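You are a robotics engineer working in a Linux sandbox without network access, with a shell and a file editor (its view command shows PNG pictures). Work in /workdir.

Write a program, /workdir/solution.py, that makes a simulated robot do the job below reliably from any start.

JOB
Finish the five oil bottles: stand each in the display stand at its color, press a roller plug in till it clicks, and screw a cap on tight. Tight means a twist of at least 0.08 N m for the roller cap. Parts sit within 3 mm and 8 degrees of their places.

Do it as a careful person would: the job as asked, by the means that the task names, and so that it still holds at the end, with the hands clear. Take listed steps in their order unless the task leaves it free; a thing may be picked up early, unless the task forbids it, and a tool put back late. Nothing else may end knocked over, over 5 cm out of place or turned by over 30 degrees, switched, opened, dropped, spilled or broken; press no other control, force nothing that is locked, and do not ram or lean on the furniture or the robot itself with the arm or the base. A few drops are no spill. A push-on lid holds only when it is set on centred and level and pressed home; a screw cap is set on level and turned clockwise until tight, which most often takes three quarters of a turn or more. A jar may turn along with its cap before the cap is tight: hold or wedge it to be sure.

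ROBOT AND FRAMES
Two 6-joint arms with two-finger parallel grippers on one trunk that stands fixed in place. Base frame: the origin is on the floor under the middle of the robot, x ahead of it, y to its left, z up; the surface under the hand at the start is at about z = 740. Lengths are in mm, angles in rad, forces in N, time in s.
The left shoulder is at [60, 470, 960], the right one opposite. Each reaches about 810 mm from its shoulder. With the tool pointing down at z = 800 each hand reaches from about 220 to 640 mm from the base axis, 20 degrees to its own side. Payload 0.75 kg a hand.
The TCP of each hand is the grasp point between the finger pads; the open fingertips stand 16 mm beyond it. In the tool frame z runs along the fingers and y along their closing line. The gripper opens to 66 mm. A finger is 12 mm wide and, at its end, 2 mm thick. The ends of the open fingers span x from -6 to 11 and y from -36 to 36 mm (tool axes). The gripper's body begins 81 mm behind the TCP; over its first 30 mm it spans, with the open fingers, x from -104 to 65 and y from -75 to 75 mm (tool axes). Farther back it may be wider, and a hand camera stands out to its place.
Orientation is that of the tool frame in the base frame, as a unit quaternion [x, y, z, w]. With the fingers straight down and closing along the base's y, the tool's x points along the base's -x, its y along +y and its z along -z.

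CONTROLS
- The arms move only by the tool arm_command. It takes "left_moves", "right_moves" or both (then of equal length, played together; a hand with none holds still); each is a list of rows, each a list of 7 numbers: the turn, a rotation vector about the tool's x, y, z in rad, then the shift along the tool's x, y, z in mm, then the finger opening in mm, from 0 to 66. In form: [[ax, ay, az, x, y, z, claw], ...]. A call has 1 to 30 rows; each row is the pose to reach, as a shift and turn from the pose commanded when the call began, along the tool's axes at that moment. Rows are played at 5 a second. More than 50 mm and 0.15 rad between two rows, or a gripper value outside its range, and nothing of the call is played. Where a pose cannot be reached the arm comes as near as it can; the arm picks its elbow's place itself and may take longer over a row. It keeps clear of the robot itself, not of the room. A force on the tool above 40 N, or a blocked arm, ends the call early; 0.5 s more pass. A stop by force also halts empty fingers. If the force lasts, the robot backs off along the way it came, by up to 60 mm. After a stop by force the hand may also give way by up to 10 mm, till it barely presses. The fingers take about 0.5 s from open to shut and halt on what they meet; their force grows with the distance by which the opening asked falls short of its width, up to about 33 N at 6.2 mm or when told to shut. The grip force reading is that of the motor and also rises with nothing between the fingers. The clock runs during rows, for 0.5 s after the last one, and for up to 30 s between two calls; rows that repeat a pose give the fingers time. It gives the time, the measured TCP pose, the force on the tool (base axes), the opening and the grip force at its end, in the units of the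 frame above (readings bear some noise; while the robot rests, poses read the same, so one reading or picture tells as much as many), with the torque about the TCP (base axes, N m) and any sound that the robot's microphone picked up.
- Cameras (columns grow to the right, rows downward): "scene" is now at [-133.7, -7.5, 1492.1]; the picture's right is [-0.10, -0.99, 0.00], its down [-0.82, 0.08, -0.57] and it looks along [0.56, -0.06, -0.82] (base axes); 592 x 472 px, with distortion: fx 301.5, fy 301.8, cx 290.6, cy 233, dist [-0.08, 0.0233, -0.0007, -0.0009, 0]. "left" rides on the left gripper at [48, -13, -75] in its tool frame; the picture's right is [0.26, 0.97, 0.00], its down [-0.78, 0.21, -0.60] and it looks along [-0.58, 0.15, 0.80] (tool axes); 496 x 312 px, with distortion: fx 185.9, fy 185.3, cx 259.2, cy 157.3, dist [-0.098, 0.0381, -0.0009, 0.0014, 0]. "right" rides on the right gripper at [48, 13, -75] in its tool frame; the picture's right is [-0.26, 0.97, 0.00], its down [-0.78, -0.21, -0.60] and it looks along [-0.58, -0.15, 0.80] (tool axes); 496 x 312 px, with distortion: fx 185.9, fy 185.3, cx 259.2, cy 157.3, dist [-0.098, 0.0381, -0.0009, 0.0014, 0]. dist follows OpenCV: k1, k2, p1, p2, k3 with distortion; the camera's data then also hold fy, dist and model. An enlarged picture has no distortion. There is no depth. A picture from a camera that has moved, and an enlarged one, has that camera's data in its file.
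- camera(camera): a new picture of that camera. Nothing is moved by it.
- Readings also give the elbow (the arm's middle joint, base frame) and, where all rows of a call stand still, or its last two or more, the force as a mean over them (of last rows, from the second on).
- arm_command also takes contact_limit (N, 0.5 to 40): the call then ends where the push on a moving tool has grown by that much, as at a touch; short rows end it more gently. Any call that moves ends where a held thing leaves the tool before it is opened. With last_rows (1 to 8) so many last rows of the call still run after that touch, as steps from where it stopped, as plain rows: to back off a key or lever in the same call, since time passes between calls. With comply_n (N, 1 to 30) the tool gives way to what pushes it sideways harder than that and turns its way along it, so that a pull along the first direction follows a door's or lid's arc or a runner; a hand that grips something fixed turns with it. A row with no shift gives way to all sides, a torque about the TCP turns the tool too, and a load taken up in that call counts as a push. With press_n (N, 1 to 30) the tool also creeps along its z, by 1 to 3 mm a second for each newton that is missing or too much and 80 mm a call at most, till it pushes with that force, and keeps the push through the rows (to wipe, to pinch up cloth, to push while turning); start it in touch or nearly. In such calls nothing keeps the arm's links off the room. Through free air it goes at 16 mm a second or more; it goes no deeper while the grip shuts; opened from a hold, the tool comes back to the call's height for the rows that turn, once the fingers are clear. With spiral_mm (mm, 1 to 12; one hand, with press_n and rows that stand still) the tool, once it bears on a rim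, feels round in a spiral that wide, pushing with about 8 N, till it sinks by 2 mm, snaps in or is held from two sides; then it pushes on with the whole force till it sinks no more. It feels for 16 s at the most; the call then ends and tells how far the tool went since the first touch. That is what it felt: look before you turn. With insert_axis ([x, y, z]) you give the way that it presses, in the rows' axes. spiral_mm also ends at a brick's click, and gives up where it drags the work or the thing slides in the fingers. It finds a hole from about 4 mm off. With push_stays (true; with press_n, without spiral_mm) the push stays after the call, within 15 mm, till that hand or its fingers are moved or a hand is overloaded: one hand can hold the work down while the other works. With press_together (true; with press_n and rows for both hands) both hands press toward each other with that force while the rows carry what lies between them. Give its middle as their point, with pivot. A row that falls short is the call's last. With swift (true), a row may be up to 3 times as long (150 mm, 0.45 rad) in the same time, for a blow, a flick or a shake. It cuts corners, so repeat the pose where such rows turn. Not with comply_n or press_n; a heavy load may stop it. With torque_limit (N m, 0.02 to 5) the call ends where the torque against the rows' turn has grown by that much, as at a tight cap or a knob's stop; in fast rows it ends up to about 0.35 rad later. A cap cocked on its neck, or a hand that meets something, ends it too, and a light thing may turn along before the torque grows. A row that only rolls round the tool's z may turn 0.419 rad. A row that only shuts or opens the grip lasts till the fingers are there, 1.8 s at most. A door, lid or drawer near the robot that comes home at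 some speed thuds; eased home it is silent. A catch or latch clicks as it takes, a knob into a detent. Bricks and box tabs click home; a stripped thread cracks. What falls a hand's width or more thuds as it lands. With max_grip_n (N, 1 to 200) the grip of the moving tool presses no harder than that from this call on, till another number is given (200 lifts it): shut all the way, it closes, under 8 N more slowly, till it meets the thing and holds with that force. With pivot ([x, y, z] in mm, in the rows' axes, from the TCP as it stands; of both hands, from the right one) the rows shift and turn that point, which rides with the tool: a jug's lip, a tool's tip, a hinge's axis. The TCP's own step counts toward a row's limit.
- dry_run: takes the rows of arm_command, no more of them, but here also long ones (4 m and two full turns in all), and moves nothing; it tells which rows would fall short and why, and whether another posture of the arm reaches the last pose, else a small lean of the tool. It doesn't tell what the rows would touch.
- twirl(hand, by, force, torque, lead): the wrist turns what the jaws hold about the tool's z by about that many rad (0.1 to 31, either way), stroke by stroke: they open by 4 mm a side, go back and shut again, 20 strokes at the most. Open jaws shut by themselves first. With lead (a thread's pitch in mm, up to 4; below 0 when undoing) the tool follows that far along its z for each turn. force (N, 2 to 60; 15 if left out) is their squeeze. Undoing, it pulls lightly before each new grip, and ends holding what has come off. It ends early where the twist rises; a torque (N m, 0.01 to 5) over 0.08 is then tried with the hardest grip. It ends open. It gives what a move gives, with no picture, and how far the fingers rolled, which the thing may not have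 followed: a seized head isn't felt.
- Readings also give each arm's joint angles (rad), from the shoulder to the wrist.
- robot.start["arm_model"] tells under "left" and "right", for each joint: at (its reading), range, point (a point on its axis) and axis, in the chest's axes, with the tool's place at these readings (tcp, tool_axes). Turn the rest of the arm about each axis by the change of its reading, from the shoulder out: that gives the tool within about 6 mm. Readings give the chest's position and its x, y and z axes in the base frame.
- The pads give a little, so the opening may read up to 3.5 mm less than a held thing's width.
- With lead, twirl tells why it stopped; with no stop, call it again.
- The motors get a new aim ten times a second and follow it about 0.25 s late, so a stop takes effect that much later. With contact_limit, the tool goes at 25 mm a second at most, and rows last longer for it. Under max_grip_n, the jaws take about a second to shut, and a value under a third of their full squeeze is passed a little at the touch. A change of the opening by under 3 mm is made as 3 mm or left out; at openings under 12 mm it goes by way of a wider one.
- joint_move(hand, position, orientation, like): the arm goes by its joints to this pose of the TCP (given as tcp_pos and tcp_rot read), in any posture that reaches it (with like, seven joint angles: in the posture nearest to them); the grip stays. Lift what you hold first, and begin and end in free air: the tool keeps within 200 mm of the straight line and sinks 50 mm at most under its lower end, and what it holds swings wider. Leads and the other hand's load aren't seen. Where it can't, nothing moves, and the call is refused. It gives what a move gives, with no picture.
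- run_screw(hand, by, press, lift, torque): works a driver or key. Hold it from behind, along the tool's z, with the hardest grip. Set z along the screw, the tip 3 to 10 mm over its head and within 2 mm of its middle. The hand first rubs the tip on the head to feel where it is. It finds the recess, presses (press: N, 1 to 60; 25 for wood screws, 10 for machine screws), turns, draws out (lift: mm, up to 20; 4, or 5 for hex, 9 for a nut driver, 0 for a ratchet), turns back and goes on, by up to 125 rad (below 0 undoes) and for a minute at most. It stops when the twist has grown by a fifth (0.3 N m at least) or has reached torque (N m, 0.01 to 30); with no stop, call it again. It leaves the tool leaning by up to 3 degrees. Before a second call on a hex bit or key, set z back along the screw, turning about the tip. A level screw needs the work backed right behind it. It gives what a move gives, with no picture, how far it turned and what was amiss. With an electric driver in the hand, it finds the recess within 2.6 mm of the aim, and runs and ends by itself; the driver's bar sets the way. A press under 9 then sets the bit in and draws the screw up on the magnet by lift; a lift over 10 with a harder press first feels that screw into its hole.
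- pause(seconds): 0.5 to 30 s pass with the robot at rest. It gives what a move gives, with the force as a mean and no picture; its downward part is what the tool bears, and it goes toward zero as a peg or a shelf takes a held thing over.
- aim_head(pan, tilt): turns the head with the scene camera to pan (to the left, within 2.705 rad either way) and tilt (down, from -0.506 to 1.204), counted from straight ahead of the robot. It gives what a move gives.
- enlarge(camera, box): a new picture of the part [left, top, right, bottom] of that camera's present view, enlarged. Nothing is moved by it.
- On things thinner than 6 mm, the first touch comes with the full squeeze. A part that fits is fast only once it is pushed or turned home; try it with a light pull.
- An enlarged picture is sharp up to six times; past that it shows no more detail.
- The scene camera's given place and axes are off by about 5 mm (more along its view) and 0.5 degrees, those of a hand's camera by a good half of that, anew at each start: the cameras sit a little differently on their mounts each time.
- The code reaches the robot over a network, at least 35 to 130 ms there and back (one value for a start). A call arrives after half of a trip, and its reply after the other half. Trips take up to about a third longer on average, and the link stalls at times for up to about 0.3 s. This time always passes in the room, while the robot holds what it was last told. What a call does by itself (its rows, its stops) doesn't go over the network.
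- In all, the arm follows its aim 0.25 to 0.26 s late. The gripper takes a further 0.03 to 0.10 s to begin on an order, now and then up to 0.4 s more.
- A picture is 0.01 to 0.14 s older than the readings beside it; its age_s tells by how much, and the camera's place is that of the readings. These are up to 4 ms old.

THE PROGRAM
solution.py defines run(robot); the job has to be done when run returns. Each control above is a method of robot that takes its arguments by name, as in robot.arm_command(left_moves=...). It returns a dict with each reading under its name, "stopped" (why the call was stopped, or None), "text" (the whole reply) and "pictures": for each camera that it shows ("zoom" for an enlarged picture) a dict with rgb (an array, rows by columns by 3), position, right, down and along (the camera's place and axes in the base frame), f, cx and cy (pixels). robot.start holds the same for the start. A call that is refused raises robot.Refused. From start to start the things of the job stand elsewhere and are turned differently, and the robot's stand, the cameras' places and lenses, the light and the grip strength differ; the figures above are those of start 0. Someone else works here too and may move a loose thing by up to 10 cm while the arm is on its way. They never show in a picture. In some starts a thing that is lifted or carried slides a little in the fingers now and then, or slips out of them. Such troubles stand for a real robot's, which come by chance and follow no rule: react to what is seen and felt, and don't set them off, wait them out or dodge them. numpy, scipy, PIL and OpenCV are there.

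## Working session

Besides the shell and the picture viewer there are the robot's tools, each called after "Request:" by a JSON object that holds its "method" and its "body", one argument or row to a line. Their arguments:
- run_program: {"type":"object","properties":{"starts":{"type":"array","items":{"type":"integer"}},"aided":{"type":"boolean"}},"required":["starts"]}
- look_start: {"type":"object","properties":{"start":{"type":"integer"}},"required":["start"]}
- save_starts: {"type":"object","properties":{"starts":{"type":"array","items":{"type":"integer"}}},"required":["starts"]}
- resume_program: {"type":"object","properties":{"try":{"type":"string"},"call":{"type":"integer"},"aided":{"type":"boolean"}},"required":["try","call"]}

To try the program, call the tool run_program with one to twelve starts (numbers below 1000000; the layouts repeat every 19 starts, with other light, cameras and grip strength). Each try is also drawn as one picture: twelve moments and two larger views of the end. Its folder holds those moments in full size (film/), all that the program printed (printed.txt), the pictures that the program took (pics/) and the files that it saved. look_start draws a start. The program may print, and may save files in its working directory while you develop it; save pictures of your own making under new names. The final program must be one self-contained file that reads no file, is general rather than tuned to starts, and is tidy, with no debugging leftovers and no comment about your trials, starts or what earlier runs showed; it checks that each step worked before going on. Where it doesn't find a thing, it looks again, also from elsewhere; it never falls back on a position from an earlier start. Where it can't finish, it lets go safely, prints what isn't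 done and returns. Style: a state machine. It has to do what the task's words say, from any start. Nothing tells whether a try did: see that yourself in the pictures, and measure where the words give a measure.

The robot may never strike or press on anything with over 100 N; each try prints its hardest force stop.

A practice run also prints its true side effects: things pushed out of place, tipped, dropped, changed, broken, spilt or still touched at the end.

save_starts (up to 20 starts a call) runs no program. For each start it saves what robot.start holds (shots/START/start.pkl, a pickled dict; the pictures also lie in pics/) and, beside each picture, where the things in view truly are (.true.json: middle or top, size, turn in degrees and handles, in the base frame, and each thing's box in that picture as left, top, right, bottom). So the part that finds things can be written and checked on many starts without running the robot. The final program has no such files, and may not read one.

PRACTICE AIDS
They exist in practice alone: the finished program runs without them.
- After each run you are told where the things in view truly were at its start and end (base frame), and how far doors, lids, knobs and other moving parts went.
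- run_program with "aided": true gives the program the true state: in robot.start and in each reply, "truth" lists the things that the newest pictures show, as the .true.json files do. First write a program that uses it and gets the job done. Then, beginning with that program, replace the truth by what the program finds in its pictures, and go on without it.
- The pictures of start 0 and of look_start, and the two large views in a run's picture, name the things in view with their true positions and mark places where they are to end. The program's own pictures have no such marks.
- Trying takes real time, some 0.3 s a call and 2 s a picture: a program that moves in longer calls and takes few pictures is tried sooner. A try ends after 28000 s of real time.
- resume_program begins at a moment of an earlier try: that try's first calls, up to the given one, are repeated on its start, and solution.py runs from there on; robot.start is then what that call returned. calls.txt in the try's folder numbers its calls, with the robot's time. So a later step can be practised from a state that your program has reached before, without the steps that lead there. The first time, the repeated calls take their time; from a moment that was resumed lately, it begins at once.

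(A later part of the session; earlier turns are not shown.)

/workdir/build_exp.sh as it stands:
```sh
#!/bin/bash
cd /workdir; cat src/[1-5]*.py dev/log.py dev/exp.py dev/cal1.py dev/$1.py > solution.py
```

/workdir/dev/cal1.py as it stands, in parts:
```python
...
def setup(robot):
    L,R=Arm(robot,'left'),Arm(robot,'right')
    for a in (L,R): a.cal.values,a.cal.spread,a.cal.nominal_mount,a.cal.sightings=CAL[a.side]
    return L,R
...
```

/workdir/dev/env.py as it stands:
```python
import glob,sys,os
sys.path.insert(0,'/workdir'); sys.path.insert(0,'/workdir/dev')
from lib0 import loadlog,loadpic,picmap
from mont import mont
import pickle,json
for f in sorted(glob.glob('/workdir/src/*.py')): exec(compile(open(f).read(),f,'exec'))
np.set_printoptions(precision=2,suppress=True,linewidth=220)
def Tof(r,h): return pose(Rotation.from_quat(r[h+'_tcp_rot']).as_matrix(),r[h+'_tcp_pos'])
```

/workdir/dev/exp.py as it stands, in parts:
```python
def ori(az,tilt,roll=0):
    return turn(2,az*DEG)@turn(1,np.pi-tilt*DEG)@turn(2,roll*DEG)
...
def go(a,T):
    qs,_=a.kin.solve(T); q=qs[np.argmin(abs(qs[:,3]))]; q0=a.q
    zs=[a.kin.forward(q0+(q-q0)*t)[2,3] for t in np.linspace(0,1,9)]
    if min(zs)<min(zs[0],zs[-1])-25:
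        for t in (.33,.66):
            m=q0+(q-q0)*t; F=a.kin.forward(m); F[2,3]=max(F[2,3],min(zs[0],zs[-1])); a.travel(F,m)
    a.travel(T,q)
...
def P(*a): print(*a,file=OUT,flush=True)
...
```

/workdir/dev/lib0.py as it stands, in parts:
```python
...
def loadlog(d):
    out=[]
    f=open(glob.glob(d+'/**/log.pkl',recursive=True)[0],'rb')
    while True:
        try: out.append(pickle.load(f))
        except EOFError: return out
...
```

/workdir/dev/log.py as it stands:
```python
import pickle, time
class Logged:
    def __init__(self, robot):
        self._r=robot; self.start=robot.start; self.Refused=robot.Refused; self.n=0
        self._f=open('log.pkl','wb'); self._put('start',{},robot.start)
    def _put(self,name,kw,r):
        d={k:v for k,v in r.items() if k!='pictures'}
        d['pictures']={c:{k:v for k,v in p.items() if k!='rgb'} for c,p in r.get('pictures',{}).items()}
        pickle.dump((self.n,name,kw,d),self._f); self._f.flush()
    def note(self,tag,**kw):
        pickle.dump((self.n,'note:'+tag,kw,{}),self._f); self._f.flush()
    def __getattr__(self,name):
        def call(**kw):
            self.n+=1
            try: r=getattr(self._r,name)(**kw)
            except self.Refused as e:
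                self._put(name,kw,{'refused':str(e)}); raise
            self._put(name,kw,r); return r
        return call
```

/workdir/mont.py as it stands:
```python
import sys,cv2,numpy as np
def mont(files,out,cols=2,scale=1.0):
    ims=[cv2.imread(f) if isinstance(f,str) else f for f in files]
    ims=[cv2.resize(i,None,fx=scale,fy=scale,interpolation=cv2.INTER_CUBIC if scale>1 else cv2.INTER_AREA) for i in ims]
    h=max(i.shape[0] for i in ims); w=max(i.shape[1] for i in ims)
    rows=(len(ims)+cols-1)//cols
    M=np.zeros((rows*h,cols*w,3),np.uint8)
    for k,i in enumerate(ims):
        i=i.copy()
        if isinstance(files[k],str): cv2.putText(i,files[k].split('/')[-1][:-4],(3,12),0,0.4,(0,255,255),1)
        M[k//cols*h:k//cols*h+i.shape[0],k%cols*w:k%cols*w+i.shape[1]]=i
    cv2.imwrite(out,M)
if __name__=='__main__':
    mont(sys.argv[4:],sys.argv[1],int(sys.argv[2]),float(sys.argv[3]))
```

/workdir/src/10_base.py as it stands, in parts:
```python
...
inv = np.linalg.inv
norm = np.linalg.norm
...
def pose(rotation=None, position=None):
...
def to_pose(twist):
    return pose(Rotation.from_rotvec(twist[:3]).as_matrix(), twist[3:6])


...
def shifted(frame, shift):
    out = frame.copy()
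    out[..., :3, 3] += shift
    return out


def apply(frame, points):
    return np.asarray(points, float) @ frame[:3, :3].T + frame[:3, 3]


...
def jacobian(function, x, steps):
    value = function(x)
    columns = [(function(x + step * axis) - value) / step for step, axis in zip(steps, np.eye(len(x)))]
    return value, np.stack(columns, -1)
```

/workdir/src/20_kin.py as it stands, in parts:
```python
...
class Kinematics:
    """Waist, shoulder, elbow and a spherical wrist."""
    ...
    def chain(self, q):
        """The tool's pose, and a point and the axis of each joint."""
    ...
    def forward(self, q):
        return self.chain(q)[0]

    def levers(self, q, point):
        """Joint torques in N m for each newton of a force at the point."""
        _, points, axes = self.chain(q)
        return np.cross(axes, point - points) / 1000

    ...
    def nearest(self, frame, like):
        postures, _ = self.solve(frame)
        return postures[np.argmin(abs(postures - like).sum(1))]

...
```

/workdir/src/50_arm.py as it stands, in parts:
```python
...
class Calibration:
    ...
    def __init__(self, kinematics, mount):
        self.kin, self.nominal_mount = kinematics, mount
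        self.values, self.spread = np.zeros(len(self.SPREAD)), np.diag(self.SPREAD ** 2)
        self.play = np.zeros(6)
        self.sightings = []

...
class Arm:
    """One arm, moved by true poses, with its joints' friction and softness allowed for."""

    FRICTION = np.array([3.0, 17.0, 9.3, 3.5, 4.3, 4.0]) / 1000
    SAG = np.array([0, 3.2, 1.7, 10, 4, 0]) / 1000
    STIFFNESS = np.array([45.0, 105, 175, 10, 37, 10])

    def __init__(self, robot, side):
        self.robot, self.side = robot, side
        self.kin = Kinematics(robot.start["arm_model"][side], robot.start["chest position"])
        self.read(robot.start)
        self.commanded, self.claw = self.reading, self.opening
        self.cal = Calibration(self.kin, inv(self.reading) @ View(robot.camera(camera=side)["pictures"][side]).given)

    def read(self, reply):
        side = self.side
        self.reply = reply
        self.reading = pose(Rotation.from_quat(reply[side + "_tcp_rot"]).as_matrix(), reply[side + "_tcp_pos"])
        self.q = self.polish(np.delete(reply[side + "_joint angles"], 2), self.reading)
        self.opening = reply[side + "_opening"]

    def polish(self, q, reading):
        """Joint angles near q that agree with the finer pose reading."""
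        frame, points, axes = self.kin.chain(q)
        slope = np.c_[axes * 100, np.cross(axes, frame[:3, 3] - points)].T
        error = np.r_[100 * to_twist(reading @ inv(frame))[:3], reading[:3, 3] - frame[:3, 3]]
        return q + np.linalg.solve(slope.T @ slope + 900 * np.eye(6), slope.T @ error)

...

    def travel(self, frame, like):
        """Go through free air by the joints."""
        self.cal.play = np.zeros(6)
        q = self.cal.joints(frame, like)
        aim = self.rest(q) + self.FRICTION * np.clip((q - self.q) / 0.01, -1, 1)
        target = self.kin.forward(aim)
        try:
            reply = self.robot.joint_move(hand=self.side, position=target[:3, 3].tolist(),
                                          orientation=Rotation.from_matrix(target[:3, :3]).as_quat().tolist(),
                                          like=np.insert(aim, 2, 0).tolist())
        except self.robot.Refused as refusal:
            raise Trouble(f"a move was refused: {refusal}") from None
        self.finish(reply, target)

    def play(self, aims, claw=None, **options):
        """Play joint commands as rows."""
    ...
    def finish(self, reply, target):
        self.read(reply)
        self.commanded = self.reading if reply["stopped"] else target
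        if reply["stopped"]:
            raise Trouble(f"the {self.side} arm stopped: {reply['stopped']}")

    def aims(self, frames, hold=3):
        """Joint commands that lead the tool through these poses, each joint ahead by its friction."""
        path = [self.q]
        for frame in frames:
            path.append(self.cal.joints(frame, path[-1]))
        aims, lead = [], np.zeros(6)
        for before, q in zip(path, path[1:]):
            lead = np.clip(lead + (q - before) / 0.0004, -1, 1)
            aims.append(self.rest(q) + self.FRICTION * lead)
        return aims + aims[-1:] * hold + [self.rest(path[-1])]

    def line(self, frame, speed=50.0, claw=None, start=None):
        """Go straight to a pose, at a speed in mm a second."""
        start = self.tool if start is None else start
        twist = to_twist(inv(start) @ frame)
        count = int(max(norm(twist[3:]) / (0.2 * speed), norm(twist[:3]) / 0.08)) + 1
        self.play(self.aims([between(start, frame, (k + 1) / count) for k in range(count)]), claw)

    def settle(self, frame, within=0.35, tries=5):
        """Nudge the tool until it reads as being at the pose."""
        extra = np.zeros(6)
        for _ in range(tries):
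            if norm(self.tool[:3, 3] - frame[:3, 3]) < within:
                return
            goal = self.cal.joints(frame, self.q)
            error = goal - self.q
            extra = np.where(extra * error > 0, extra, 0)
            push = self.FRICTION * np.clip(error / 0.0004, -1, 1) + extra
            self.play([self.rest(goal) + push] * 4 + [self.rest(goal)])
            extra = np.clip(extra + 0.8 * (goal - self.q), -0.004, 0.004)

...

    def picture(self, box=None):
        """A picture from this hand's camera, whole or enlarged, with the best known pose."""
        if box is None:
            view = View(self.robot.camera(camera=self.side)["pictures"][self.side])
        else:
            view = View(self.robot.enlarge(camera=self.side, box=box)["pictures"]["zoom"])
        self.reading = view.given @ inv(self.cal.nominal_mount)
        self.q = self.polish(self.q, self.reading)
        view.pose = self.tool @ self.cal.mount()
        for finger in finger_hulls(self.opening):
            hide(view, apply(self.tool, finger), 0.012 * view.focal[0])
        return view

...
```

```bash
cd /workdir && cat > /tmp/a.py <<'E'
exec(open('/workdir/dev/env.py').read())
d='runs/015_start1'
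lg=loadlog(d); st=lg[0][3]; kin=Kinematics(st['arm_model']['right'],st['chest position'])
D=pickle.load(open(d+'/data.pkl','rb')); Cn=pickle.load(open(d+'/con.pkl','rb'))
def tau(x):
    T,pts,ax=kin.chain(x[1]); return kin.levers(x[1],T[:3,3])@np.array(x[2])+ax@np.array(x[3])
TA=np.array([tau(x) for x in D]); print(TA[0::2].mean(0),TA[1::2].mean(0),TA[0::2].std(0))
TC=np.array([tau(x) for x in Cn]); LC=np.array([x[1]-x[0] for x in Cn])
for j in range(6):
  for k in range(3):
    s=slice(17*k,17*k+17); c=np.polyfit(LC[s,j],TC[s,j],1); print(j,k,c,round((TC[s,j]-np.polyval(c,LC[s,j])).std(),2),round(np.ptp(LC[s,j])*1000),end=' | ')
  print()
lg=loadlog('runs/013_start1'); c=None
for n,name,kw,r in lg:
    if name=='joint_move': c=pose(Rotation.from_quat(kw['orientation']).as_matrix(),kw['position'])
    if name=='arm_command':
        c=c@to_pose(np.array(kw['right_moves'][-1]))
        if 26<n<46:
            q=np.delete(r['right_joint angles'],2); print(n,(q-kin.nearest(c,q))*1000,tau((0,q,r['right_wrist_force'],r['right_ft_torque'])),r['right_wrist_force'],r['right_ft_torque'])
E
python3 /tmp/a.py
```

```text
[-0.34  0.3  -3.11 -0.11 -2.26 -0.06] [0.2  0.44 3.31 0.08 2.   0.06] [0.91 0.45 0.45 0.37 0.26 0.03]
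0 0 [205.52   0.04] 0.3 9 | 0 1 [133.35  -0.09] 0.29 12 | 0 2 [11.93 -0.01] 0.34 5 | 
1 0 [162.03  -2.77] 0.63 48 | 1 1 [200.88  -3.74] 0.5 48 | 1 2 [205.95  -3.3 ] 0.76 33 | 
2 0 [251.78  -0.53] 0.56 27 | 2 1 [327.93  -1.25] 1.01 29 | 2 2 [477.37  -1.83] 1.42 15 | 
3 0 [2.65 0.16] 0.14 61 | 3 1 [45.73  0.49] 0.3 36 | 3 2 [-11.82   0.01] 0.1 11 | 
4 0 [99.58  0.28] 0.4 22 | 4 1 [119.33  -0.09] 0.31 8 | 4 2 [219.18   0.19] 0.38 13 | 
5 0 [0.63 0.03] 0.06 52 | 5 1 [2.24 0.  ] 0.09 16 | 5 2 [3.63 0.02] 0.03 16 | 
27 [  0.97  12.55   4.36  16.95   4.95 -16.53] [-0.86 -1.41  0.24  0.05  0.79  0.03] [-2.4, -4.6, 3.1] [-0.09, 0.0, -0.17]
28 [  0.97   6.95   3.87  13.05   6.24 -11.01] [-0.42 -2.66 -1.67 -0.25  0.32  0.07] [0.5, 0.2, 4.1] [-0.09, -0.01, -0.25]
29 [  0.97   8.3    3.48  18.11   7.44 -17.44] [-0.56 -2.04 -0.22 -0.02  0.78  0.05] [-2.7, -4.0, 4.0] [-0.11, -0.06, -0.27]
30 [  0.97   7.59   3.21  16.12   6.56 -15.81] [-0.32 -2.15 -0.54 -0.09  0.6   0.02] [-2.1, -2.8, 4.0] [-0.13, -0.04, -0.23]
32 [  0.97   6.83   3.04  16.08   5.6  -16.12] [-0.36 -2.25 -0.38 -0.05  0.68  0.03] [-2.8, -3.8, 4.3] [-0.08, -0.06, -0.21]
33 [  0.97   3.01   2.98  15.99   6.57 -17.37] [-0.44 -2.83 -0.11 -0.    0.93  0.04] [-4.6, -6.2, 5.7] [-0.08, -0.05, -0.21]
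34 [  0.97  -0.85   3.03  13.84   7.45 -16.54] [-1.11 -3.29 -0.3  -0.1   1.18 -0.01] [-4.0, -7.1, 6.5] [-0.11, -0.08, -0.19]
35 [  0.97  -4.78   1.19  13.62   6.26 -19.63] [-0.41 -4.24 -1.15 -0.24  0.92  0.01] [-4.1, -5.6, 7.6] [-0.05, -0.13, -0.17]
36 [  0.97  -9.75   1.45  14.32   7.   -21.63] [-0.89 -5.56 -0.91 -0.2   1.51  0.02] [-6.8, -9.9, 10.5] [-0.08, -0.14, -0.24]
37 [  0.97 -11.78   1.83   8.95   7.66 -17.54] [-1.58 -5.6  -1.37 -0.32  1.56 -0.01] [-4.5, -8.8, 10.2] [-0.08, -0.16, -0.21]
39 [ 0.97 -9.78 -1.17  1.95  6.66 -6.54] [-0.05 -6.2  -1.63 -0.43  1.13 -0.08] [-6.7, -8.2, 11.1] [-0.04, -0.21, -0.06]
41 [  0.97   0.22  -5.17 -49.05   6.66  43.46] [ -1.26 -10.57  -3.59  -0.63   1.85   0.06] [-7.3, -11.8, 18.3] [0.06, -0.03, -0.06]
43 [   0.97   24.22  -15.17 -145.05    7.66  141.46] [ -1.31 -15.    -5.47  -1.02   2.52  -0.02] [-9.6, -15.1, 25.7] [0.04, -0.01, 0.09]
45 [   0.97   37.22  -24.17 -208.05   14.66  206.46] [ 0.2  -1.77 -1.37 -0.32 -0.06 -0.06] [1.0, 1.4, 2.4] [-0.02, 0.04, 0.13]
```

```bash
cd /workdir && python3 mont.py /tmp/m.png 3 1.0 runs/013_start1/pics/{170,197,204}_zoom.png && python3 -c "
import cv2,numpy as np
ims=[cv2.imread(f'runs/013_start1/pics/{n}_zoom.png')[:,150:350] for n in (170,197,204)]
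cv2.imwrite('/tmp/m.png',cv2.resize(np.hstack(ims)[::-1,::-1],None,fx=2.2,fy=2.2,interpolation=cv2.INTER_CUBIC))"; cat runs/013_start1/pics/197_zoom.json
```

```text
{"position": [392.7, 13.4, 852.4], "right": [-0.308, 0.9263, 0.217], "down": [0.0327, -0.2177, 0.9755], "along": [0.9509, 0.3075, 0.0367], "f": 675.3, "cx": 296.5, "cy": 348.2, "age_s": 0.04}
```

View /tmp/m.png

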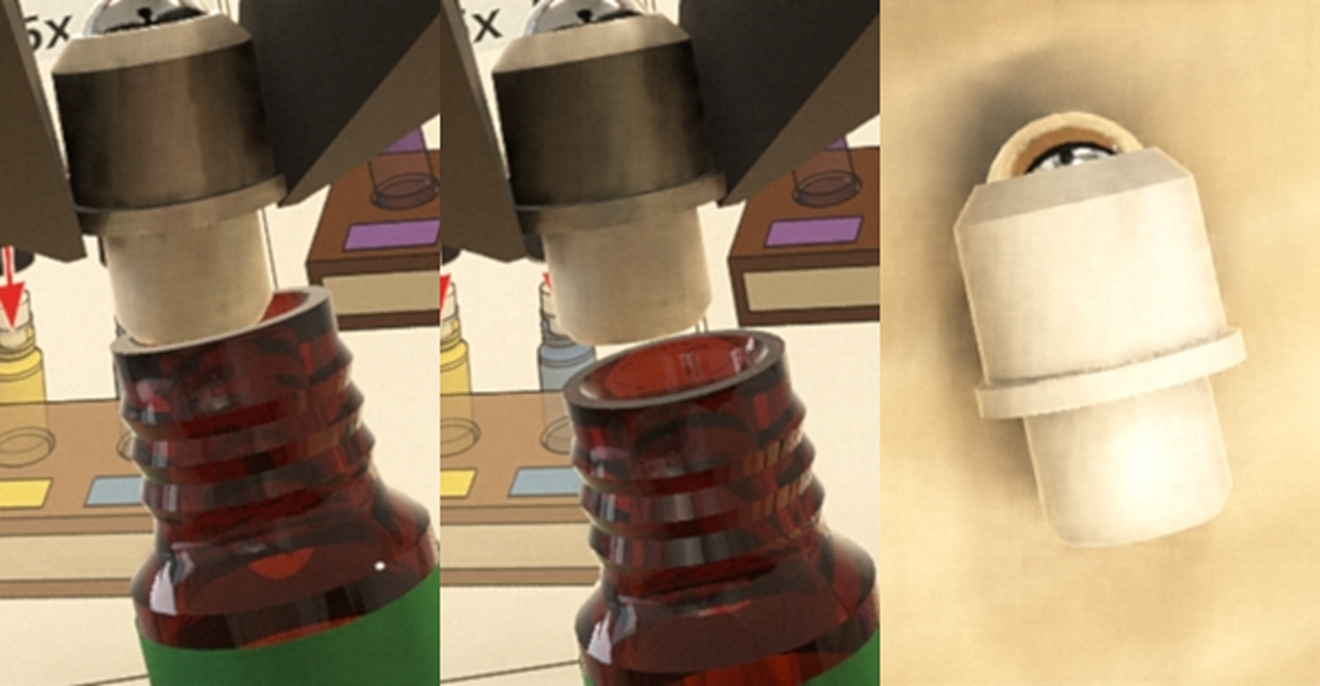

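```bash
cd /workdir && python3 - <<'E'
s=open('src/50_arm.py').read()
a=s.index("    FRICTION = np.array([3.0"); b=s.index("    def __init__(self, robot, side)")
s=s[:a]+'''    # A joint rests anywhere between a low and a high lag behind its command (rad, and rad for each N m of weight).
    LOW_LAG = np.array([[-2.5, -3.4, 2.2, -2.8, -2.5, -3.0], [0, 1.15, -1.36, 11, 7, 0]]) / 1000
    HIGH_LAG = np.array([[2.5, 10.8, 3.4, 2.8, 3.0, 3.0], [0, 4.21, 3.16, 11, 7, 0]]) / 1000
    SAG = np.array([0, 2.55, 1.2, 11, 7, 0]) / 1000
    CREEP = np.array([0.03, 0.025, 0.1, 0, 0.1, 0])
    STIFFNESS = np.array([60.0, 160, 230, 10.4, 45, 10.4])

'''+s[b:]
s=s.replace("        self.commanded, self.claw = self.reading, self.opening\n","        self.commanded, self.claw = self.reading, self.opening\n        self.bias = np.zeros(6)\n")
s=s.replace('''    def travel(self, frame, like):''','''    def lags(self, q):
        weight = self.kin.weight(q)
        return self.LOW_LAG[0] + self.LOW_LAG[1] * weight, self.HIGH_LAG[0] + self.HIGH_LAG[1] * weight

    def lead(self, q, heading):
        """The command that draws each joint to q from the side given by its heading (-1 to 1)."""
        low, high = self.lags(q)
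        rest = self.rest(q)
        return rest + abs(heading) * (q - np.where(heading > 0, low, high) - rest)

    def travel(self, frame, like):''')
s=s.replace("aim = self.rest(q) + self.FRICTION * np.clip((q - self.q) / 0.01, -1, 1)","aim = self.lead(q, np.clip((q - self.q) / 0.01, -1, 1))")
s=s.replace('''        aims, lead = [], np.zeros(6)
        for before, q in zip(path, path[1:]):
            lead = np.clip(lead + (q - before) / 0.0004, -1, 1)
            aims.append(self.rest(q) + self.FRICTION * lead)
        return aims + aims[-1:] * hold + [self.rest(path[-1])]''','''        aims, heading = [], np.zeros(6)
        for before, q in zip(path, path[1:]):
            heading = np.clip(heading + (q - before) / 0.0004, -1, 1)
            aims.append(self.lead(q, heading))
        self.bias = np.zeros(6)
        return aims + aims[-1:] * hold''')
a=s.index("    def settle("); b=s.index("    def picture(")
s=s[:a]+'''    def shift(self, shift, rows=3, claw=None, **options):
        """Move the command without turning it: turns are only followed in coarse steps."""
        self.claw = self.claw if claw is None else float(claw)
        local = np.round(self.commanded[:3, :3].T @ shift, 1)
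        reply = self.robot.arm_command(**{self.side + "_moves": [[0, 0, 0, *local.tolist(), self.claw]] * rows}, **options)
        self.finish(reply, self.commanded @ pose(None, local))

    def step(self, point, goal, care=(1, 1, 0.5)):
        """One fine move that should bring a point of the tool to the goal."""
        q, (low, high) = self.q, self.lags(self.q)
        aim, slope = jacobian(lambda x: self.kin.nearest(shifted(self.commanded, x), q), np.zeros(3), [0.1] * 3)
        here = apply(self.tool, point)
        levers = 1000 * self.kin.levers(q + self.cal.values[:6], here)

        def outcome(aims):
            crept = q + self.CREEP * np.clip(aims + self.bias - self.rest(q), (low - high) / 2, (high - low) / 2)
            return crept, np.clip(crept, aims + self.bias + low, aims + self.bias + high)

        grid = np.array(list(itertools.product(np.linspace(-1, 1, 21), repeat=3))) @ inv(slope[:3]).T
        best = goal - here
        for span in (0.05, 0.015, 0.004, 0.001):
            shifts = best + span * grid
            miss = here + (outcome(aim + shifts @ slope.T)[1] - q) @ levers - goal
            best = shifts[np.argmin(norm(miss * care, axis=1) + 0.01 * norm(shifts - (goal - here), axis=1))]
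        self.shift(best)
        aim = self.kin.nearest(self.commanded, q)
        crept, expected = outcome(aim)
        heading = np.where(abs(self.q - crept) > 0.0008, self.q - crept, expected - crept)
        self.bias += 0.7 * (heading != 0) * (self.q - aim - self.bias - np.where(heading > 0, low, high))

    def settle(self, point, goal, within=0.4, tries=6, care=(1, 1, 0.5)):
        for _ in range(tries):
            if norm((apply(self.tool, point) - goal) * care) < within:
                return True
            self.step(point, goal, care)
        return False

    def fingers(self, opening, **options):
        self.shift(np.zeros(3), 3, opening, **options)

'''+s[b:]
open('src/50_arm.py','w').write(s)
E
cat > dev/e8.py <<'E'
def run(robot):
    robot=Logged(robot); L,R=setup(robot)
    pt=np.array([2.5,0,13])
    for T in (pose(ori(30,55),[494,35,880]),pose(ori(45,15),[494,-59,880]),pose(ori(48,58),[560,80,880]),pose(ori(-40,30,180),[330,-250,800]),pose(ori(70,40),[440,-200,860])):
        go(R,shifted(T,[0,0,50])); R.line(shifted(T,[0,0,8]),30); g=apply(T,pt); P(R.q)
        for dz in (8,7,6,6,6,3,0,-3,-6,2,2,2,-2,-5):
            if dz!=8: R.step(pt,g+[0,0,dz])
            P(dz,apply(R.tool,pt)-g-[0,0,dz],R.bias*1000)
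        R.line(shifted(T,[0,0,60]))
E
./build_exp.sh e8
```

```text
(no output)
```

Request:
{"method": "resume_program", "body": {
  "try": "runs/006_start1",
  "call": 133
}}

```text
start 1: the program ran to its end; ended at 313 s after 82 calls; force stops 0; side effects: none; picture: runs/016_start1/film.png
truly, at the start (base frame, mm): lavender blend bottle middle [308.0, 154.0, 783.0], turned 16.0 degrees; mint blend bottle middle [405.0, 263.0, 783.0], turned 121.0 degrees; rose blend bottle middle [380.0, 6.0, 783.0], turned -163.0 degrees; lemon blend bottle middle [331.0, 240.0, 783.0], turned -94.0 degrees; juniper blend bottle middle [410.0, 189.0, 783.0], turned 103.0 degrees; roller plug middle [370.0, -64.0, 756.0], turned -65.0 degrees; roller cap middle [426.0, -158.0, 759.0], turned -6.0 degrees; roller plug middle [397.0, -116.0, 756.0], turned -97.0 degrees; roller cap middle [437.0, -235.0, 765.0], turned 0.0 degrees; roller plug middle [327.0, -191.0, 756.0], turned -21.0 degrees; roller cap middle [437.0, -285.0, 765.0], turned 0.0 degrees; roller plug middle [406.0, -210.0, 756.0], turned 88.0 degrees; roller cap middle [529.0, -192.0, 759.0], turned -27.0 degrees; roller plug middle [352.0, -345.0, 747.0], turned -125.0 degrees; roller cap middle [594.0, -251.0, 750.0], turned 88.0 degrees; display stand middle [482.0, -10.0, 763.0], turned -90.0 degrees
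truly, at the end (base frame, mm): lavender blend bottle middle [308.0, 154.0, 783.0], turned 16.0 degrees; mint blend bottle middle [494.0, 35.0, 791.0], turned 106.0 degrees; rose blend bottle middle [494.0, -12.0, 791.0], turned -154.0 degrees; lemon blend bottle middle [495.0, -59.0, 791.0], turned -105.0 degrees; juniper blend bottle middle [410.0, 189.0, 783.0], turned 103.0 degrees; roller plug middle [370.0, -64.0, 756.0], turned -65.0 degrees; roller cap middle [426.0, -158.0, 759.0], turned -6.0 degrees; roller plug middle [397.0, -116.0, 756.0], turned -97.0 degrees; roller cap middle [437.0, -235.0, 765.0], turned 0.0 degrees; roller plug middle [327.0, -191.0, 756.0], turned -21.0 degrees; roller cap middle [437.0, -285.0, 765.0], turned 0.0 degrees; roller plug middle [406.0, -210.0, 756.0], turned 88.0 degrees; roller cap middle [529.0, -192.0, 759.0], turned -27.0 degrees; roller plug middle [352.0, -345.0, 747.0], turned -125.0 degrees; roller cap middle [594.0, -251.0, 750.0], turned 88.0 degrees; display stand middle [486.0, -12.0, 763.0], turned -90.0 degrees
```

```bash
cd /workdir && cat $(ls -d runs/* | tail -1)/out.txt
```

```text
[ 0.98  0.74  1.31 -1.16  0.38  1.38]
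8 [ 0.14 -1.02 -0.24] [0. 0. 0. 0. 0. 0.]
7 [-0.46 -1.06 -2.24] [ 0.5   1.1   4.06 -7.83  2.05  8.11]
6 [-1.01  0.31 -0.35] [ 0.44 -0.11  5.94 -0.58 -0.84  2.34]
6 [0.47 0.49 1.23] [ 0.26 -0.13  3.43  2.19 -0.38  0.21]
6 [ 0.9  -1.06 -0.06] [-1.25 -0.13  4.57  0.93 -0.38 -1.35]
3 [ 0.86 -0.88  1.6 ] [-3.04 -2.84 11.61  4.77 -3.58 -7.28]
0 [-0.73  0.87 -1.3 ] [ -1.7   -0.38  -4.55  12.19   2.45 -14.91]
-3 [-0.6   0.48 -0.76] [ -1.49   0.    -4.55  16.04   0.91 -16.41]
-6 [-0.92 -0.84 -1.18] [ -1.02  -1.53   0.2   13.3    1.02 -14.94]
2 [-0.87  2.02  0.8 ] [ 1.94 -3.41  3.27  5.03  2.58 -3.27]
2 [0.3  1.27 0.58] [ 1.72 -2.65  0.44  9.98  1.12 -9.81]
2 [ 0.72 -0.53 -1.29] [  0.9   -0.68  -0.7   10.5    1.73 -10.03]
-2 [ 0.83 -0.02  0.47] [ -0.53  -0.68   0.59  13.79  -0.06 -14.54]
-5 [ 0.12 -0.19  1.87] [-0.53 -3.58 15.84 10.11 -2.42 -9.82]
[ 0.77  0.75  1.02 -0.02  1.08 -0.02]
8 [-0.08 -0.98 -0.35] [0. 0. 0. 0. 0. 0.]
7 [ 0.31 -0.07  0.23] [ 0.    0.22 -0.75 -0.27  0.28 -3.24]
6 [-1.23 -0.73 -2.46] [ 0.49  0.22  4.78 -0.27 -1.83 -4.36]
6 [-0.38  0.22  0.83] [  1.   -32.48   8.39  -0.51  -4.76  -4.36]
6 [-0.18  0.23  0.73] [ 1.38 -3.85 -7.67 -0.68 -0.93  0.89]
3 [-1.87 -2.34 -4.44] [ 0.72 11.88  0.79  0.04 -1.75  0.89]
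0 [0.93 0.77 7.23] [ 0.58  2.77  2.21  0.04 -3.22 -7.65]
-3 [-1.32 -0.02 -1.49] [ 2.04  7.27  4.22 -3.32 -2.27 -4.4 ]
-6 [0.48 0.94 5.83] [ 2.12 -0.88  6.94 -0.9  -4.92 -4.11]
2 [0.67 0.57 1.35] [ 2.34  3.45  1.2  -5.31 -1.28  2.37]
2 [0.67 0.57 1.35] [  2.34   3.45 -14.56  -5.31  -0.61   0.35]
2 [-3.06 -2.68 -5.37] [ 2.29 26.32 -4.85 -0.88  0.34 -5.3 ]
-2 [ 1.22 -0.45  7.96] [  1.25 -15.91   0.78  -5.68  -3.12  -3.27]
-5 [-0.34 -0.94 -0.77] [  0.64 -15.91   4.51  -5.49  -3.44  -4.45]
[ 0.85  0.99  0.87 -0.04  0.25  0.02]
8 [-0.15 -1.24 -1.46] [0. 0. 0. 0. 0. 0.]
7 [ 0.68 -0.43  0.76] [-0.3  -0.79  0.33 -7.5  -0.57  6.43]
6 [-0.35  0.15 -0.32] [  0.48  -0.79   1.63 -13.11  -0.97  14.12]
6 [-0.23 -0.13 -0.22] [  0.47  -2.12   5.82 -11.96  -5.63  14.99]
6 [-0.04 -0.14 -0.21] [  0.38  -2.12  -3.58 -11.96  -3.67  14.99]
3 [-1.36 -2.03 -5.82] [  0.38  -2.12   5.29 -16.34  -3.91  17.58]
0 [0.61 0.8  0.57] [  0.27  -0.14   1.11 -14.63  -3.39  14.83]
-3 [-1.18 -1.17 -3.68] [  0.27  -0.14   8.12 -13.5   -4.91  14.12]
-6 [1.03 1.44 2.58] [  0.27   1.78   0.89 -11.08  -4.02  11.83]
2 [0.69 1.33 6.36] [ 0.34  1.78  2.64 -8.51 -4.4  11.64]
2 [-0.49 -1.08 -0.35] [  0.34  -2.18  10.46 -11.22  -6.76  12.58]
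2 [ 0.91 -0.02  2.15] [ -0.42 -13.03   8.21 -10.37  -4.91   9.81]
-2 [1.28 1.14 4.67] [ -0.58 -13.03   0.73 -10.7   -0.44  10.05]
-5 [0.42 0.12 0.72] [ -0.58 -13.03   0.2  -14.21  -0.9   14.5 ]
[ 0.99  0.36  2.14 -0.75  0.82 -0.91]
8 [0.88 0.1  0.95] [0. 0. 0. 0. 0. 0.]
7 [ 0.3  -1.7  -0.16] [-2.53 -0.58  1.8  -0.12  0.   -0.74]
6 [-0.69  0.21  0.31] [-1.86 -2.61  3.49  0.8  -1.47 -5.48]
6 [-0.34  0.42  0.13] [-0.24 -2.75  3.49  0.04 -1.06 -2.3 ]
6 [ 0.17  0.51 -0.08] [ 0.14 -0.62 -3.2  -0.41 -1.31 -2.3 ]
3 [-0.04 -0.03 -0.54] [-2.96  0.04 -3.2  -0.45 -2.65 -0.49]
0 [-1.11  0.96  1.08] [ 0.02 -2.56 -2.65  1.27 -1.11 -1.96]
-3 [-0.06  0.19 -0.4 ] [ 0.57 -2.25 -1.97 -0.14 -2.22 -0.84]
-6 [ 0.34 -0.54 -0.17] [-0.95 -2.03 -2.17  0.79 -2.38 -3.29]
2 [-0.92 -1.76 -0.75] [-0.95 -2.99  2.39  0.95 -2.57  0.13]
2 [-0.32 -0.45 -0.08] [-1.12 -2.99  2.56  2.58 -1.12  0.13]
2 [0.57 0.18 0.02] [-1.07 -2.99  2.56 -0.41 -2.34  0.13]
-2 [0.78 1.46 0.6 ] [-0.37 -2.99  1.1  -1.44 -2.33  1.41]
-5 [0.34 0.95 0.23] [-0.37 -2.26 -1.34 -0.46 -1.13 -0.55]
[ 0.43  0.31  2.03  1.07  0.51 -1.69]
8 [ 0.59 -0.5   0.02] [0. 0. 0. 0. 0. 0.]
7 [ 0.18 -0.64 -0.52] [-0.49  0.31  0.72  0.   -1.34  0.  ]
6 [-1.16  0.17 -1.12] [ 0.18  1.53  1.09 -0.7  -0.43  0.  ]
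6 [0.66 0.39 0.22] [ 0.18  2.16 -0.   -0.44 -1.   -2.22]
6 [0.58 0.01 0.34] [ 0.18  2.16 -1.63 -1.58 -0.15 -1.01]
3 [1.12 0.33 0.38] [-0.05  2.74 -3.44 -1.16 -0.09  0.47]
0 [ 0.54 -0.63  0.2 ] [-1.58  2.74 -3.96 -2.17  0.78  1.31]
-3 [ 0.1   0.83 -0.03] [-0.69  3.82 -5.65 -2.57  1.64  2.67]
-6 [-0.92 -0.86 -0.92] [-1.11  3.26  8.05  0.55  0.21 -3.16]
2 [2.49 1.   3.11] [-0.78  0.12  4.81 -1.74  0.13 -1.  ]
2 [1.23 2.08 2.26] [ 1.53 -6.14  0.94 -3.22 -0.11  3.07]
2 [0.34 0.18 0.14] [ 1.43 -6.14 -0.17 -3.91  0.49  4.55]
-2 [ 1.11  0.43 -2.  ] [ 1.43 -1.26 -3.54 -5.4   1.19  5.89]
-5 [-0.37 -0.31 -0.36] [ 1.09 -1.26 -1.92 -2.8   1.19  1.95]
```

```bash
cd /workdir && cat >> dev/env.py <<'E'
def series(d,h='right'):
    lg=loadlog(d); st=lg[0][3]; kin=Kinematics(st['arm_model'][h],st['chest position']); c=Tof(st,h); out=[]
    class A: pass
    a=A(); a.kin=kin
    for n,name,kw,r in lg:
        if 'refused' in r: continue
        if name=='joint_move' and kw['hand']==h: c=pose(Rotation.from_quat(kw['orientation']).as_matrix(),kw['position'])
        elif name=='arm_command' and h+'_moves' in kw: c=c@to_pose(np.array(kw[h+'_moves'][-1]))
        else: continue
        q=Arm.polish(a,np.delete(r[h+'_joint angles'],2),Tof(r,h))
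        if r['stopped']: c=Tof(r,h)
        out.append(dict(n=n,name=name,kw=kw,r=r,c=c,q=q,a=kin.nearest(c,q),T=Tof(r,h)))
    return kin,out
E
cat > /tmp/a.py <<'E'
exec(open('/workdir/dev/env.py').read())
kin,S=series('runs/016_start1')
np.set_printoptions(formatter={'float':lambda x:'%5.1f'%x})
for p,s in list(zip(S,S[1:]))[:31]:
    print(s['n'],'dc',s['c'][:3,3]-p['c'][:3,3],'da',(s['a']-p['a'])*1000,'dq',(s['q']-p['q'])*1000,'lag',(s['q']-s['a'])*1000)
print(S[5]['r']['text'])
E
python3 /tmp/a.py
```

```text
4 dc [ -2.5  -3.8 -51.3] da [ -1.7  64.6  51.3 -182.6 -48.5 200.9] dq [  1.4  66.2  33.1 -193.0 -43.9 209.8] lag [  0.4   7.2  -1.9  -1.5  11.1   4.5]
5 dc [  1.8  -1.0  -0.4] da [ -4.0   1.1  -0.7   0.8  -3.4  -2.8] dq [ -1.1   2.7   4.0  -3.4  -7.7   1.3] lag [  3.2   8.8   2.8  -5.7   6.8   8.6]
6 dc [  3.7   3.4   8.2] da [ -2.2   2.6 -35.7  77.0  12.7 -83.8] dq [ -2.5   0.4 -16.2  85.0   2.2 -89.5] lag [  2.9   6.6  22.3   2.3  -3.7   2.9]
7 dc [  0.6  -0.2   0.3] da [ -1.2   0.2  -1.6   3.7  -0.4  -4.6] dq [ -1.5   0.8  -5.9   4.5   1.9  -5.1] lag [  2.7   7.1  18.0   3.1  -1.5   2.3]
8 dc [ -5.2  -1.1  -1.4] da [  7.2 -10.2  24.7 -36.5  -0.9  42.6] dq [  0.1  -0.2   8.7 -33.8  -0.6  35.3] lag [ -4.4  17.1   2.0   5.7  -1.1  -5.0]
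9 dc [ -0.0   2.3  -6.2] da [  2.6  16.5  -8.4 -19.7  -1.4  22.5] dq [  0.7   2.7   1.2 -13.7  -1.1  14.7] lag [ -6.3   3.3  11.6  11.8  -0.9 -12.8]
10 dc [ -1.2   0.3  -5.4] da [  2.2   7.7   5.2 -30.8  -3.5  34.2] dq [  4.9  12.4  -2.3 -21.9   1.0  25.9] lag [ -3.6   7.9   4.1  20.7   3.6 -21.2]
11 dc [  3.5  -0.9   0.0] da [ -6.5   3.8  -7.6  11.7  -3.8 -15.8] dq [ -1.8   3.3  -0.5   8.4  -3.2  -8.7] lag [  1.1   7.5  11.2  17.5   4.2 -14.1]
12 dc [ -2.6  -4.0 -10.6] da [ -0.2   3.0  34.3 -91.0 -13.7  97.3] dq [  0.3   0.6  22.4 -91.0 -12.9  94.0] lag [  1.7   5.1  -0.8  17.5   5.0 -17.3]
13 dc [  7.9   6.2  46.7] da [ -5.9 -42.9 -90.7 297.5  57.1 -323.4] dq [ -1.9  -2.4 -69.9 281.3  53.4 -301.3] lag [  5.7  45.7  20.0   1.2   1.3   4.7]
14 dc [ -5.1  -1.6  -8.0] da [  6.4  -2.9  34.3 -65.5 -12.6  74.0] dq [ -0.2  -0.6  10.4 -49.2  -8.7  53.6] lag [ -0.9  47.9  -3.9  17.5   5.2 -15.6]
15 dc [  2.3  -3.1  -0.5] da [ -7.1  -3.7   8.8  -5.1  -8.3   2.4] dq [ -3.2  -1.3   8.4  -6.4  -7.0   4.9] lag [  3.0  50.4  -4.3  16.1   6.5 -13.1]
16 dc [ -5.2   1.6 -27.8] da [ 10.1  39.3  27.9 -154.9 -22.8 171.6] dq [  3.4   0.9  30.2 -150.5 -25.6 165.3] lag [ -3.6  12.0  -1.9  20.6   3.7 -19.5]
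17 dc [  3.4   1.6   0.2] da [ -3.8  10.2 -20.7  26.4   1.1 -30.2] dq [ -0.6   0.7   0.6  14.1  -2.1 -15.5] lag [ -0.4   2.5  19.4   8.3   0.5  -4.8]
18 dc [ -1.5  -1.2  93.7] da [  4.1 -145.0 -32.3 214.0  68.4 -235.0] dq [  3.2 -100.6 -37.1 216.4  64.2 -237.3] lag [ -1.4  46.9  14.6  10.8  -3.7  -7.0]
19 dc [ 10.5 -100.3 -41.7] da [-216.5 107.5 -352.4 917.2 769.2 -1147.1] dq [-211.3  68.8 -353.4 899.5 772.5 -1132.0] lag [  3.9   8.2  13.5  -7.0  -0.5   8.0]
20 dc [ -2.1  -1.8 -48.3] da [  0.0  26.0 112.2   0.3 -125.1  -0.9] dq [ -1.5  20.8 105.2   1.5 -126.9   0.4] lag [  2.4   2.9   6.5  -5.8  -2.2   9.3]
21 dc [  2.7   2.5   5.2] da [ -0.1  12.3 -40.3   0.3  28.0  -0.6] dq [ -0.3  17.0 -32.4   3.0  29.7 -11.5] lag [  2.2   7.6  14.4  -3.0  -0.5  -1.6]
22 dc [ -3.9   0.2   0.2] da [  5.2 -12.3  22.0  -1.8  -9.6   5.9] dq [  1.2   0.0  11.7  -0.6  -7.4  -0.3] lag [ -1.8  19.9   4.1  -1.8   1.8  -7.8]
23 dc [  4.6   0.3   0.5] da [ -5.5  15.7 -30.6   1.9  14.8  -6.3] dq [  0.0  -0.6  -9.4   0.5   6.0  -0.2] lag [  3.7   3.6  25.4  -3.3  -7.0  -1.8]
24 dc [ -1.7  -2.0  -0.7] da [ -0.5 -11.5  23.5   0.1 -12.0  -0.4] dq [ -0.2   0.7  -1.0  -0.0   0.2   1.5] lag [  4.0  15.7   0.9  -3.4   5.2   0.1]
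25 dc [ -1.6  -1.9  -2.1] da [ -0.4  -9.4  24.6   0.0 -15.1  -0.2] dq [ -1.5   0.8  25.0   1.1 -17.9  -0.8] lag [  2.9  26.0   1.4  -2.3   2.4  -0.4]
26 dc [  1.7   5.7   2.4] da [  5.3  21.9 -48.5  -1.5  26.6   5.4] dq [  0.4   2.1 -31.6   0.4  19.4  -2.5] lag [ -2.0   6.2  18.2  -0.4  -4.9  -8.3]
27 dc [ -2.7  -2.6 -10.8] da [  0.1  -8.1  51.4  -0.4 -43.3   0.9] dq [  2.3   2.3  35.2  -1.8 -35.7   3.2] lag [  0.2  16.5   2.1  -1.8   2.7  -6.0]
28 dc [  5.3   0.7   3.1] da [ -5.9  16.6 -41.3   2.1  24.7  -6.9] dq [ -1.4   3.0 -19.9   1.4  15.0  -1.9] lag [  4.7   3.0  23.5  -2.5  -7.1  -1.0]
29 dc [ -0.2  -0.5   6.4] da [ -0.5  -7.3  -8.2   0.3  15.5  -0.8] dq [ -0.2   2.4 -17.5  -1.5  21.9   2.3] lag [  4.9  12.7  14.2  -4.3  -0.7   2.1]
30 dc [ -4.0  -0.0   2.3] da [  5.1 -15.1  20.0  -1.7  -4.9   5.7] dq [  0.0   0.0   0.0   0.0   0.0   0.0] lag [ -0.1  27.8  -5.8  -2.6   4.2  -3.5]
31 dc [ -2.1  -1.9   3.3] da [  0.2 -15.2  16.6  -0.1  -1.4   0.2] dq [  0.1   0.6  18.7   0.9  -0.4  -1.0] lag [ -0.2  43.5  -3.7  -1.6   5.2  -4.7]
32 dc [  6.1   1.8   0.3] da [ -5.4  25.8 -48.5   1.9  22.6  -6.3] dq [ -1.8  -1.6 -26.2  -1.3  11.6  -0.9] lag [  3.3  16.1  18.6  -4.8  -5.7   0.6]
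33 dc [ -5.0   0.3 -14.3] da [  6.8  -4.4  56.4  -2.6 -51.9   8.3] dq [  1.3  -0.2  40.9  -0.2 -45.3  -0.2] lag [ -2.1  20.4   3.1  -2.5   0.9  -8.0]
34 dc [  0.8   0.9  88.0] da [  0.1 -80.4 -137.5   1.1 162.2   2.2] dq [  1.2 -42.3 -144.4   2.8 176.5   3.8] lag [ -1.0  58.5  -3.8  -0.8  15.2  -6.3]
time_s: 209.5
left_tcp_pos: [296.9, 446.8, 950.1]
left_tcp_rot: [-0.048, 0.998, -0.034, -0.004]
left_wrist_force: [6.0, -0.2, -2.4]
left_mean force: [6.49, -0.7, -1.56]
left_ft_torque: [-0.04, -0.15, 0.0]
left_opening: 32.4
left_grip_force: 0.1
left_joint angles: [0.04, -0.326, 0.0, 2.286, 0.073, 1.185, 0.106]
left_elbow: [20.1, 471.9, 1262.9]
right_tcp_pos: [485.5, 43.3, 886.8]
right_tcp_rot: [-0.25, 0.851, 0.126, 0.445]
right_wrist_force: [4.9, 5.5, 1.1]
right_mean force: [3.8, 5.23, 1.49]
right_ft_torque: [-0.02, 0.07, -0.09]
right_opening: 40.0
right_grip_force: 0.1
right_joint angles: [0.977, 0.747, 0.0, 1.302, -1.107, 0.379, 1.314]
right_elbow: [198.1, -265.1, 1140.0]
right joints allow a turn about the tool's z of: [1.745, -4.363]
chest position: [-0.1, -0.0, 960.1]
chest axes: [[1.0, 0.0, 0.0], [0.0, 1.0, 0.0], [0.0, 0.0, 1.0]]
head pan, tilt: [0.042, 0.991]
```

```bash
cd /workdir && cat > dev/e6.py <<'E'
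def run(robot):
    robot=Logged(robot); L,R=setup(robot)
    go(R,pose(ori(45,30),[494,-10,900]))
    base=R.rest(R.q); np.set_printoptions(formatter={'float':lambda x:'%4.1f'%x})
    def jm(aim):
        T=R.kin.forward(aim)
        R.finish(robot.joint_move(hand='right',position=T[:3,3].tolist(),orientation=Rotation.from_matrix(T[:3,:3]).as_quat().tolist(),like=np.insert(aim,2,0).tolist()),T)
    for name,f in (('jm',jm),('comply',lambda a:R.play([a]*3,comply_n=30)),('contact',lambda a:R.play([a]*3,contact_limit=40)),('swift',lambda a:R.play([a]*3,swift=True)),('torque',lambda a:R.play([a]*3,torque_limit=5)),('one',lambda a:R.play([a])),('pivot',lambda a:R.play([a]*3,pivot=[0,0,0]))):
        out=[]; t=R.reply['time_s']
        try:
          jm(base)
          for k in list(range(1,11))+list(range(9,-1,-1)):
            a=base.copy(); a[3]+=k*3e-3; f(a); out.append((R.q-a)*1000)
        except Exception as e: P(name,e); continue
        P(name,R.reply['time_s']-t); P(np.array(out).T[[0,3,4]])
E
./build_exp.sh e6
```

```text
(no output)
```

Request:
{"method": "resume_program", "body": {
  "try": "runs/006_start1",
  "call": 133
}}

```text
start 1: the program ran to its end; ended at 353 s after 150 calls; force stops 0; side effects: none; picture: runs/017_start1/film.png
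truly, at the start (base frame, mm): lavender blend bottle middle [308.0, 154.0, 783.0], turned 16.0 degrees; mint blend bottle middle [405.0, 263.0, 783.0], turned 121.0 degrees; rose blend bottle middle [380.0, 6.0, 783.0], turned -163.0 degrees; lemon blend bottle middle [331.0, 240.0, 783.0], turned -94.0 degrees; juniper blend bottle middle [410.0, 189.0, 783.0], turned 103.0 degrees; roller plug middle [370.0, -64.0, 756.0], turned -65.0 degrees; roller cap middle [426.0, -158.0, 759.0], turned -6.0 degrees; roller plug middle [397.0, -116.0, 756.0], turned -97.0 degrees; roller cap middle [437.0, -235.0, 765.0], turned 0.0 degrees; roller plug middle [327.0, -191.0, 756.0], turned -21.0 degrees; roller cap middle [437.0, -285.0, 765.0], turned 0.0 degrees; roller plug middle [406.0, -210.0, 756.0], turned 88.0 degrees; roller cap middle [529.0, -192.0, 759.0], turned -27.0 degrees; roller plug middle [352.0, -345.0, 747.0], turned -125.0 degrees; roller cap middle [594.0, -251.0, 750.0], turned 88.0 degrees; display stand middle [482.0, -10.0, 763.0], turned -90.0 degrees
truly, at the end (base frame, mm): lavender blend bottle middle [308.0, 154.0, 783.0], turned 16.0 degrees; mint blend bottle middle [494.0, 35.0, 791.0], turned 106.0 degrees; rose blend bottle middle [494.0, -12.0, 791.0], turned -154.0 degrees; lemon blend bottle middle [495.0, -59.0, 791.0], turned -105.0 degrees; juniper blend bottle middle [410.0, 189.0, 783.0], turned 103.0 degrees; roller plug middle [370.0, -64.0, 756.0], turned -65.0 degrees; roller cap middle [426.0, -158.0, 759.0], turned -6.0 degrees; roller plug middle [397.0, -116.0, 756.0], turned -97.0 degrees; roller cap middle [437.0, -235.0, 765.0], turned 0.0 degrees; roller plug middle [327.0, -191.0, 756.0], turned -21.0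 degrees; roller cap middle [437.0, -285.0, 765.0], turned 0.0 degrees; roller plug middle [406.0, -210.0, 756.0], turned 88.0 degrees; roller cap middle [529.0, -192.0, 759.0], turned -27.0 degrees; roller plug middle [352.0, -345.0, 747.0], turned -125.0 degrees; roller cap middle [594.0, -251.0, 750.0], turned 88.0 degrees; display stand middle [486.0, -12.0, 763.0], turned -90.0 degrees
```

```bash
cd /workdir && cat $(ls -d runs/* | tail -1)/out.txt
```

```text
jm 15.900000000000006
[[ 0.5  0.4  0.2  0.4  0.5  0.1 -0.1 -0.1 -0.1 -0.1 -0.0 -0.4 -0.4 -0.4  0.2  0.2  0.3  0.3  0.3  0.3]
 [-5.0  0.1 -2.0  0.5 -2.5  1.7 -0.9  1.4 -1.6  0.7  3.7  1.6  4.6  7.6  2.9  5.9  1.6  4.6  2.4  5.4]
 [ 4.5  3.4  5.9  5.7  5.6  4.8  4.2  4.2  4.2  4.7  5.4  4.9  4.7  4.7  6.0  5.8  6.7  6.2  5.5  5.5]]
comply 23.900000000000006
[[ 0.1  0.3 -0.4 -0.3 -0.4 -0.3 -0.0 -0.1  0.0  0.1  0.0  0.1 -0.4 -0.4 -0.2  0.2 -0.3 -0.2 -0.1  0.1]
 [ 2.4 -0.6  3.8  0.8  3.1  0.1  1.9 -1.0  1.4 -1.6  1.4  4.4  2.4  5.4  0.9  2.8  0.8  3.7 -1.7  0.6]
 [ 6.3  6.4  6.0  6.2  6.8  7.0  6.8  6.9  7.4  7.2  6.7  6.6  7.3  7.4  7.5  5.0  5.0  5.2  4.2  6.9]]
contact 23.899999999999977
[[ 0.2  0.0 -0.0  0.6  0.8  0.4  0.3 -0.2 -0.2 -0.0 -0.0  0.0 -0.2 -0.5 -0.5 -0.6  0.2  0.3 -0.0 -0.0]
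 [-2.5  1.1 -1.9  0.4 -2.7  0.9 -2.1  2.8 -0.2  1.9  4.9  0.6  4.7  0.6  3.6  6.6  1.2  4.2  1.2  4.2]
 [ 6.7  5.8  5.6  4.7  4.4  6.9  7.0  6.9  7.4  8.1  8.3  9.1  6.4  7.7  7.8  7.9  7.6  7.3  6.2  5.5]]
swift 23.80000000000001
[[-0.0  0.1  0.1  0.2  0.2  0.2  0.8  0.8  0.2  0.2 -0.1 -0.1  0.2  0.2 -0.1 -0.1 -0.1 -0.7 -0.7 -0.4]
 [ 1.2 -1.9  1.2 -1.8  2.4 -0.6 -1.2 -4.2  1.4 -1.6  1.5  4.5 -1.0  2.0  0.2  3.2  6.2  5.1  8.1  2.6]
 [ 5.2  5.0  7.4  7.6  7.0  7.2  6.7  6.7  6.9  6.5  6.1  6.1  5.5  5.5  5.1  4.6  5.1  6.3  6.1  4.6]]
torque 24.100000000000023
[[-0.4 -0.4  0.4 -0.1 -0.3 -0.2 -0.2 -0.7 -0.7 -0.2 -0.2 -0.3 -0.3 -0.2 -0.2  0.2 -0.0 -0.1  0.4  0.3]
 [-0.4 -3.1 -1.8  2.9 -0.0  2.1 -0.9  3.5  0.5  0.5  3.5  1.0  4.0 -0.5  2.5 -1.8  2.3 -2.7 -1.8  1.2]
 [ 4.4  4.4  5.0  4.3  4.6  5.4  5.9  4.8  4.8  5.6  5.7  5.4  5.4  6.7  6.7  7.7  4.9  5.1  5.1  5.0]]
one 15.800000000000011
[[ 0.4  0.3  0.1  0.1  0.2  0.1 -0.2 -0.2  0.3  0.3  0.2  0.2 -0.0 -0.0  0.2  0.1  0.0  0.1  0.1  0.3]
 [-1.8 -4.8  0.6 -2.4 -1.2 -3.8  0.2 -2.8 -3.0 -6.0 -2.0  1.0 -2.1  0.9 -2.4  1.6  4.6 -0.5  2.5 -2.0]
 [ 5.1  4.4  6.3  6.3  4.4  4.4  2.8  3.0  4.3  4.5  2.2  2.2  4.8  5.3  2.7  4.2  4.1  3.3  3.5  4.4]]
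pivot 23.799999999999955
[[-0.1  0.3  0.3  0.2  0.3  0.7  0.7  0.1  0.2 -0.0 -0.1  0.3  0.3  0.3  0.4  0.4  0.8  0.7  0.4  0.4]
 [-2.9 -2.4 -5.4 -1.4 -4.5 -2.1 -5.1 -1.0 -4.0 -0.9  3.1 -1.8  1.2  4.2  0.3  3.3 -3.2  0.8 -1.6  1.3]
 [ 4.4  4.8  5.0  4.5  4.4  4.6  4.6  2.9  2.6  3.4  5.1  5.5  5.3  5.3  6.0  6.0  3.0  5.0  4.0  3.3]]
```

```bash
cd /workdir && cat > dev/e6.py <<'E'
def run(robot):
    robot=Logged(robot); L,R=setup(robot)
    go(R,pose(ori(45,30),[494,-10,900]))
    base=R.rest(R.q); np.set_printoptions(formatter={'float':lambda x:'%4.1f'%x})
    def jm(aim):
        T=R.kin.forward(aim)
        R.finish(robot.joint_move(hand='right',position=T[:3,3].tolist(),orientation=Rotation.from_matrix(T[:3,:3]).as_quat().tolist(),like=np.insert(aim,2,0).tolist()),T)
    modes=(('plain',lambda a:R.play([a]*3)),('jm',jm),('comply',lambda a:R.play([a]*3,comply_n=30)),('one',lambda a:R.play([a])),('pivot',lambda a:R.play([a]*3,pivot=[0,0,0])))
    for d,ms in (([0,0,0,3,0,0],modes[:1]),([2,8,-5,8,8,8],modes)):
      for name,f in ms:
        out=[]; t=R.reply['time_s']
        try:
          jm(base-np.array(d)*1e-2); jm(base)
          for k in range(1,15):
            a=base+np.array(d)*k*1e-3; f(a); out.append((R.q-a)*1000)
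        except Exception as e: P(name,e); continue
        P(name,R.reply['time_s']-t); P(np.array(out).T)
E
./build_exp.sh e6
```

```text
(no output)
```

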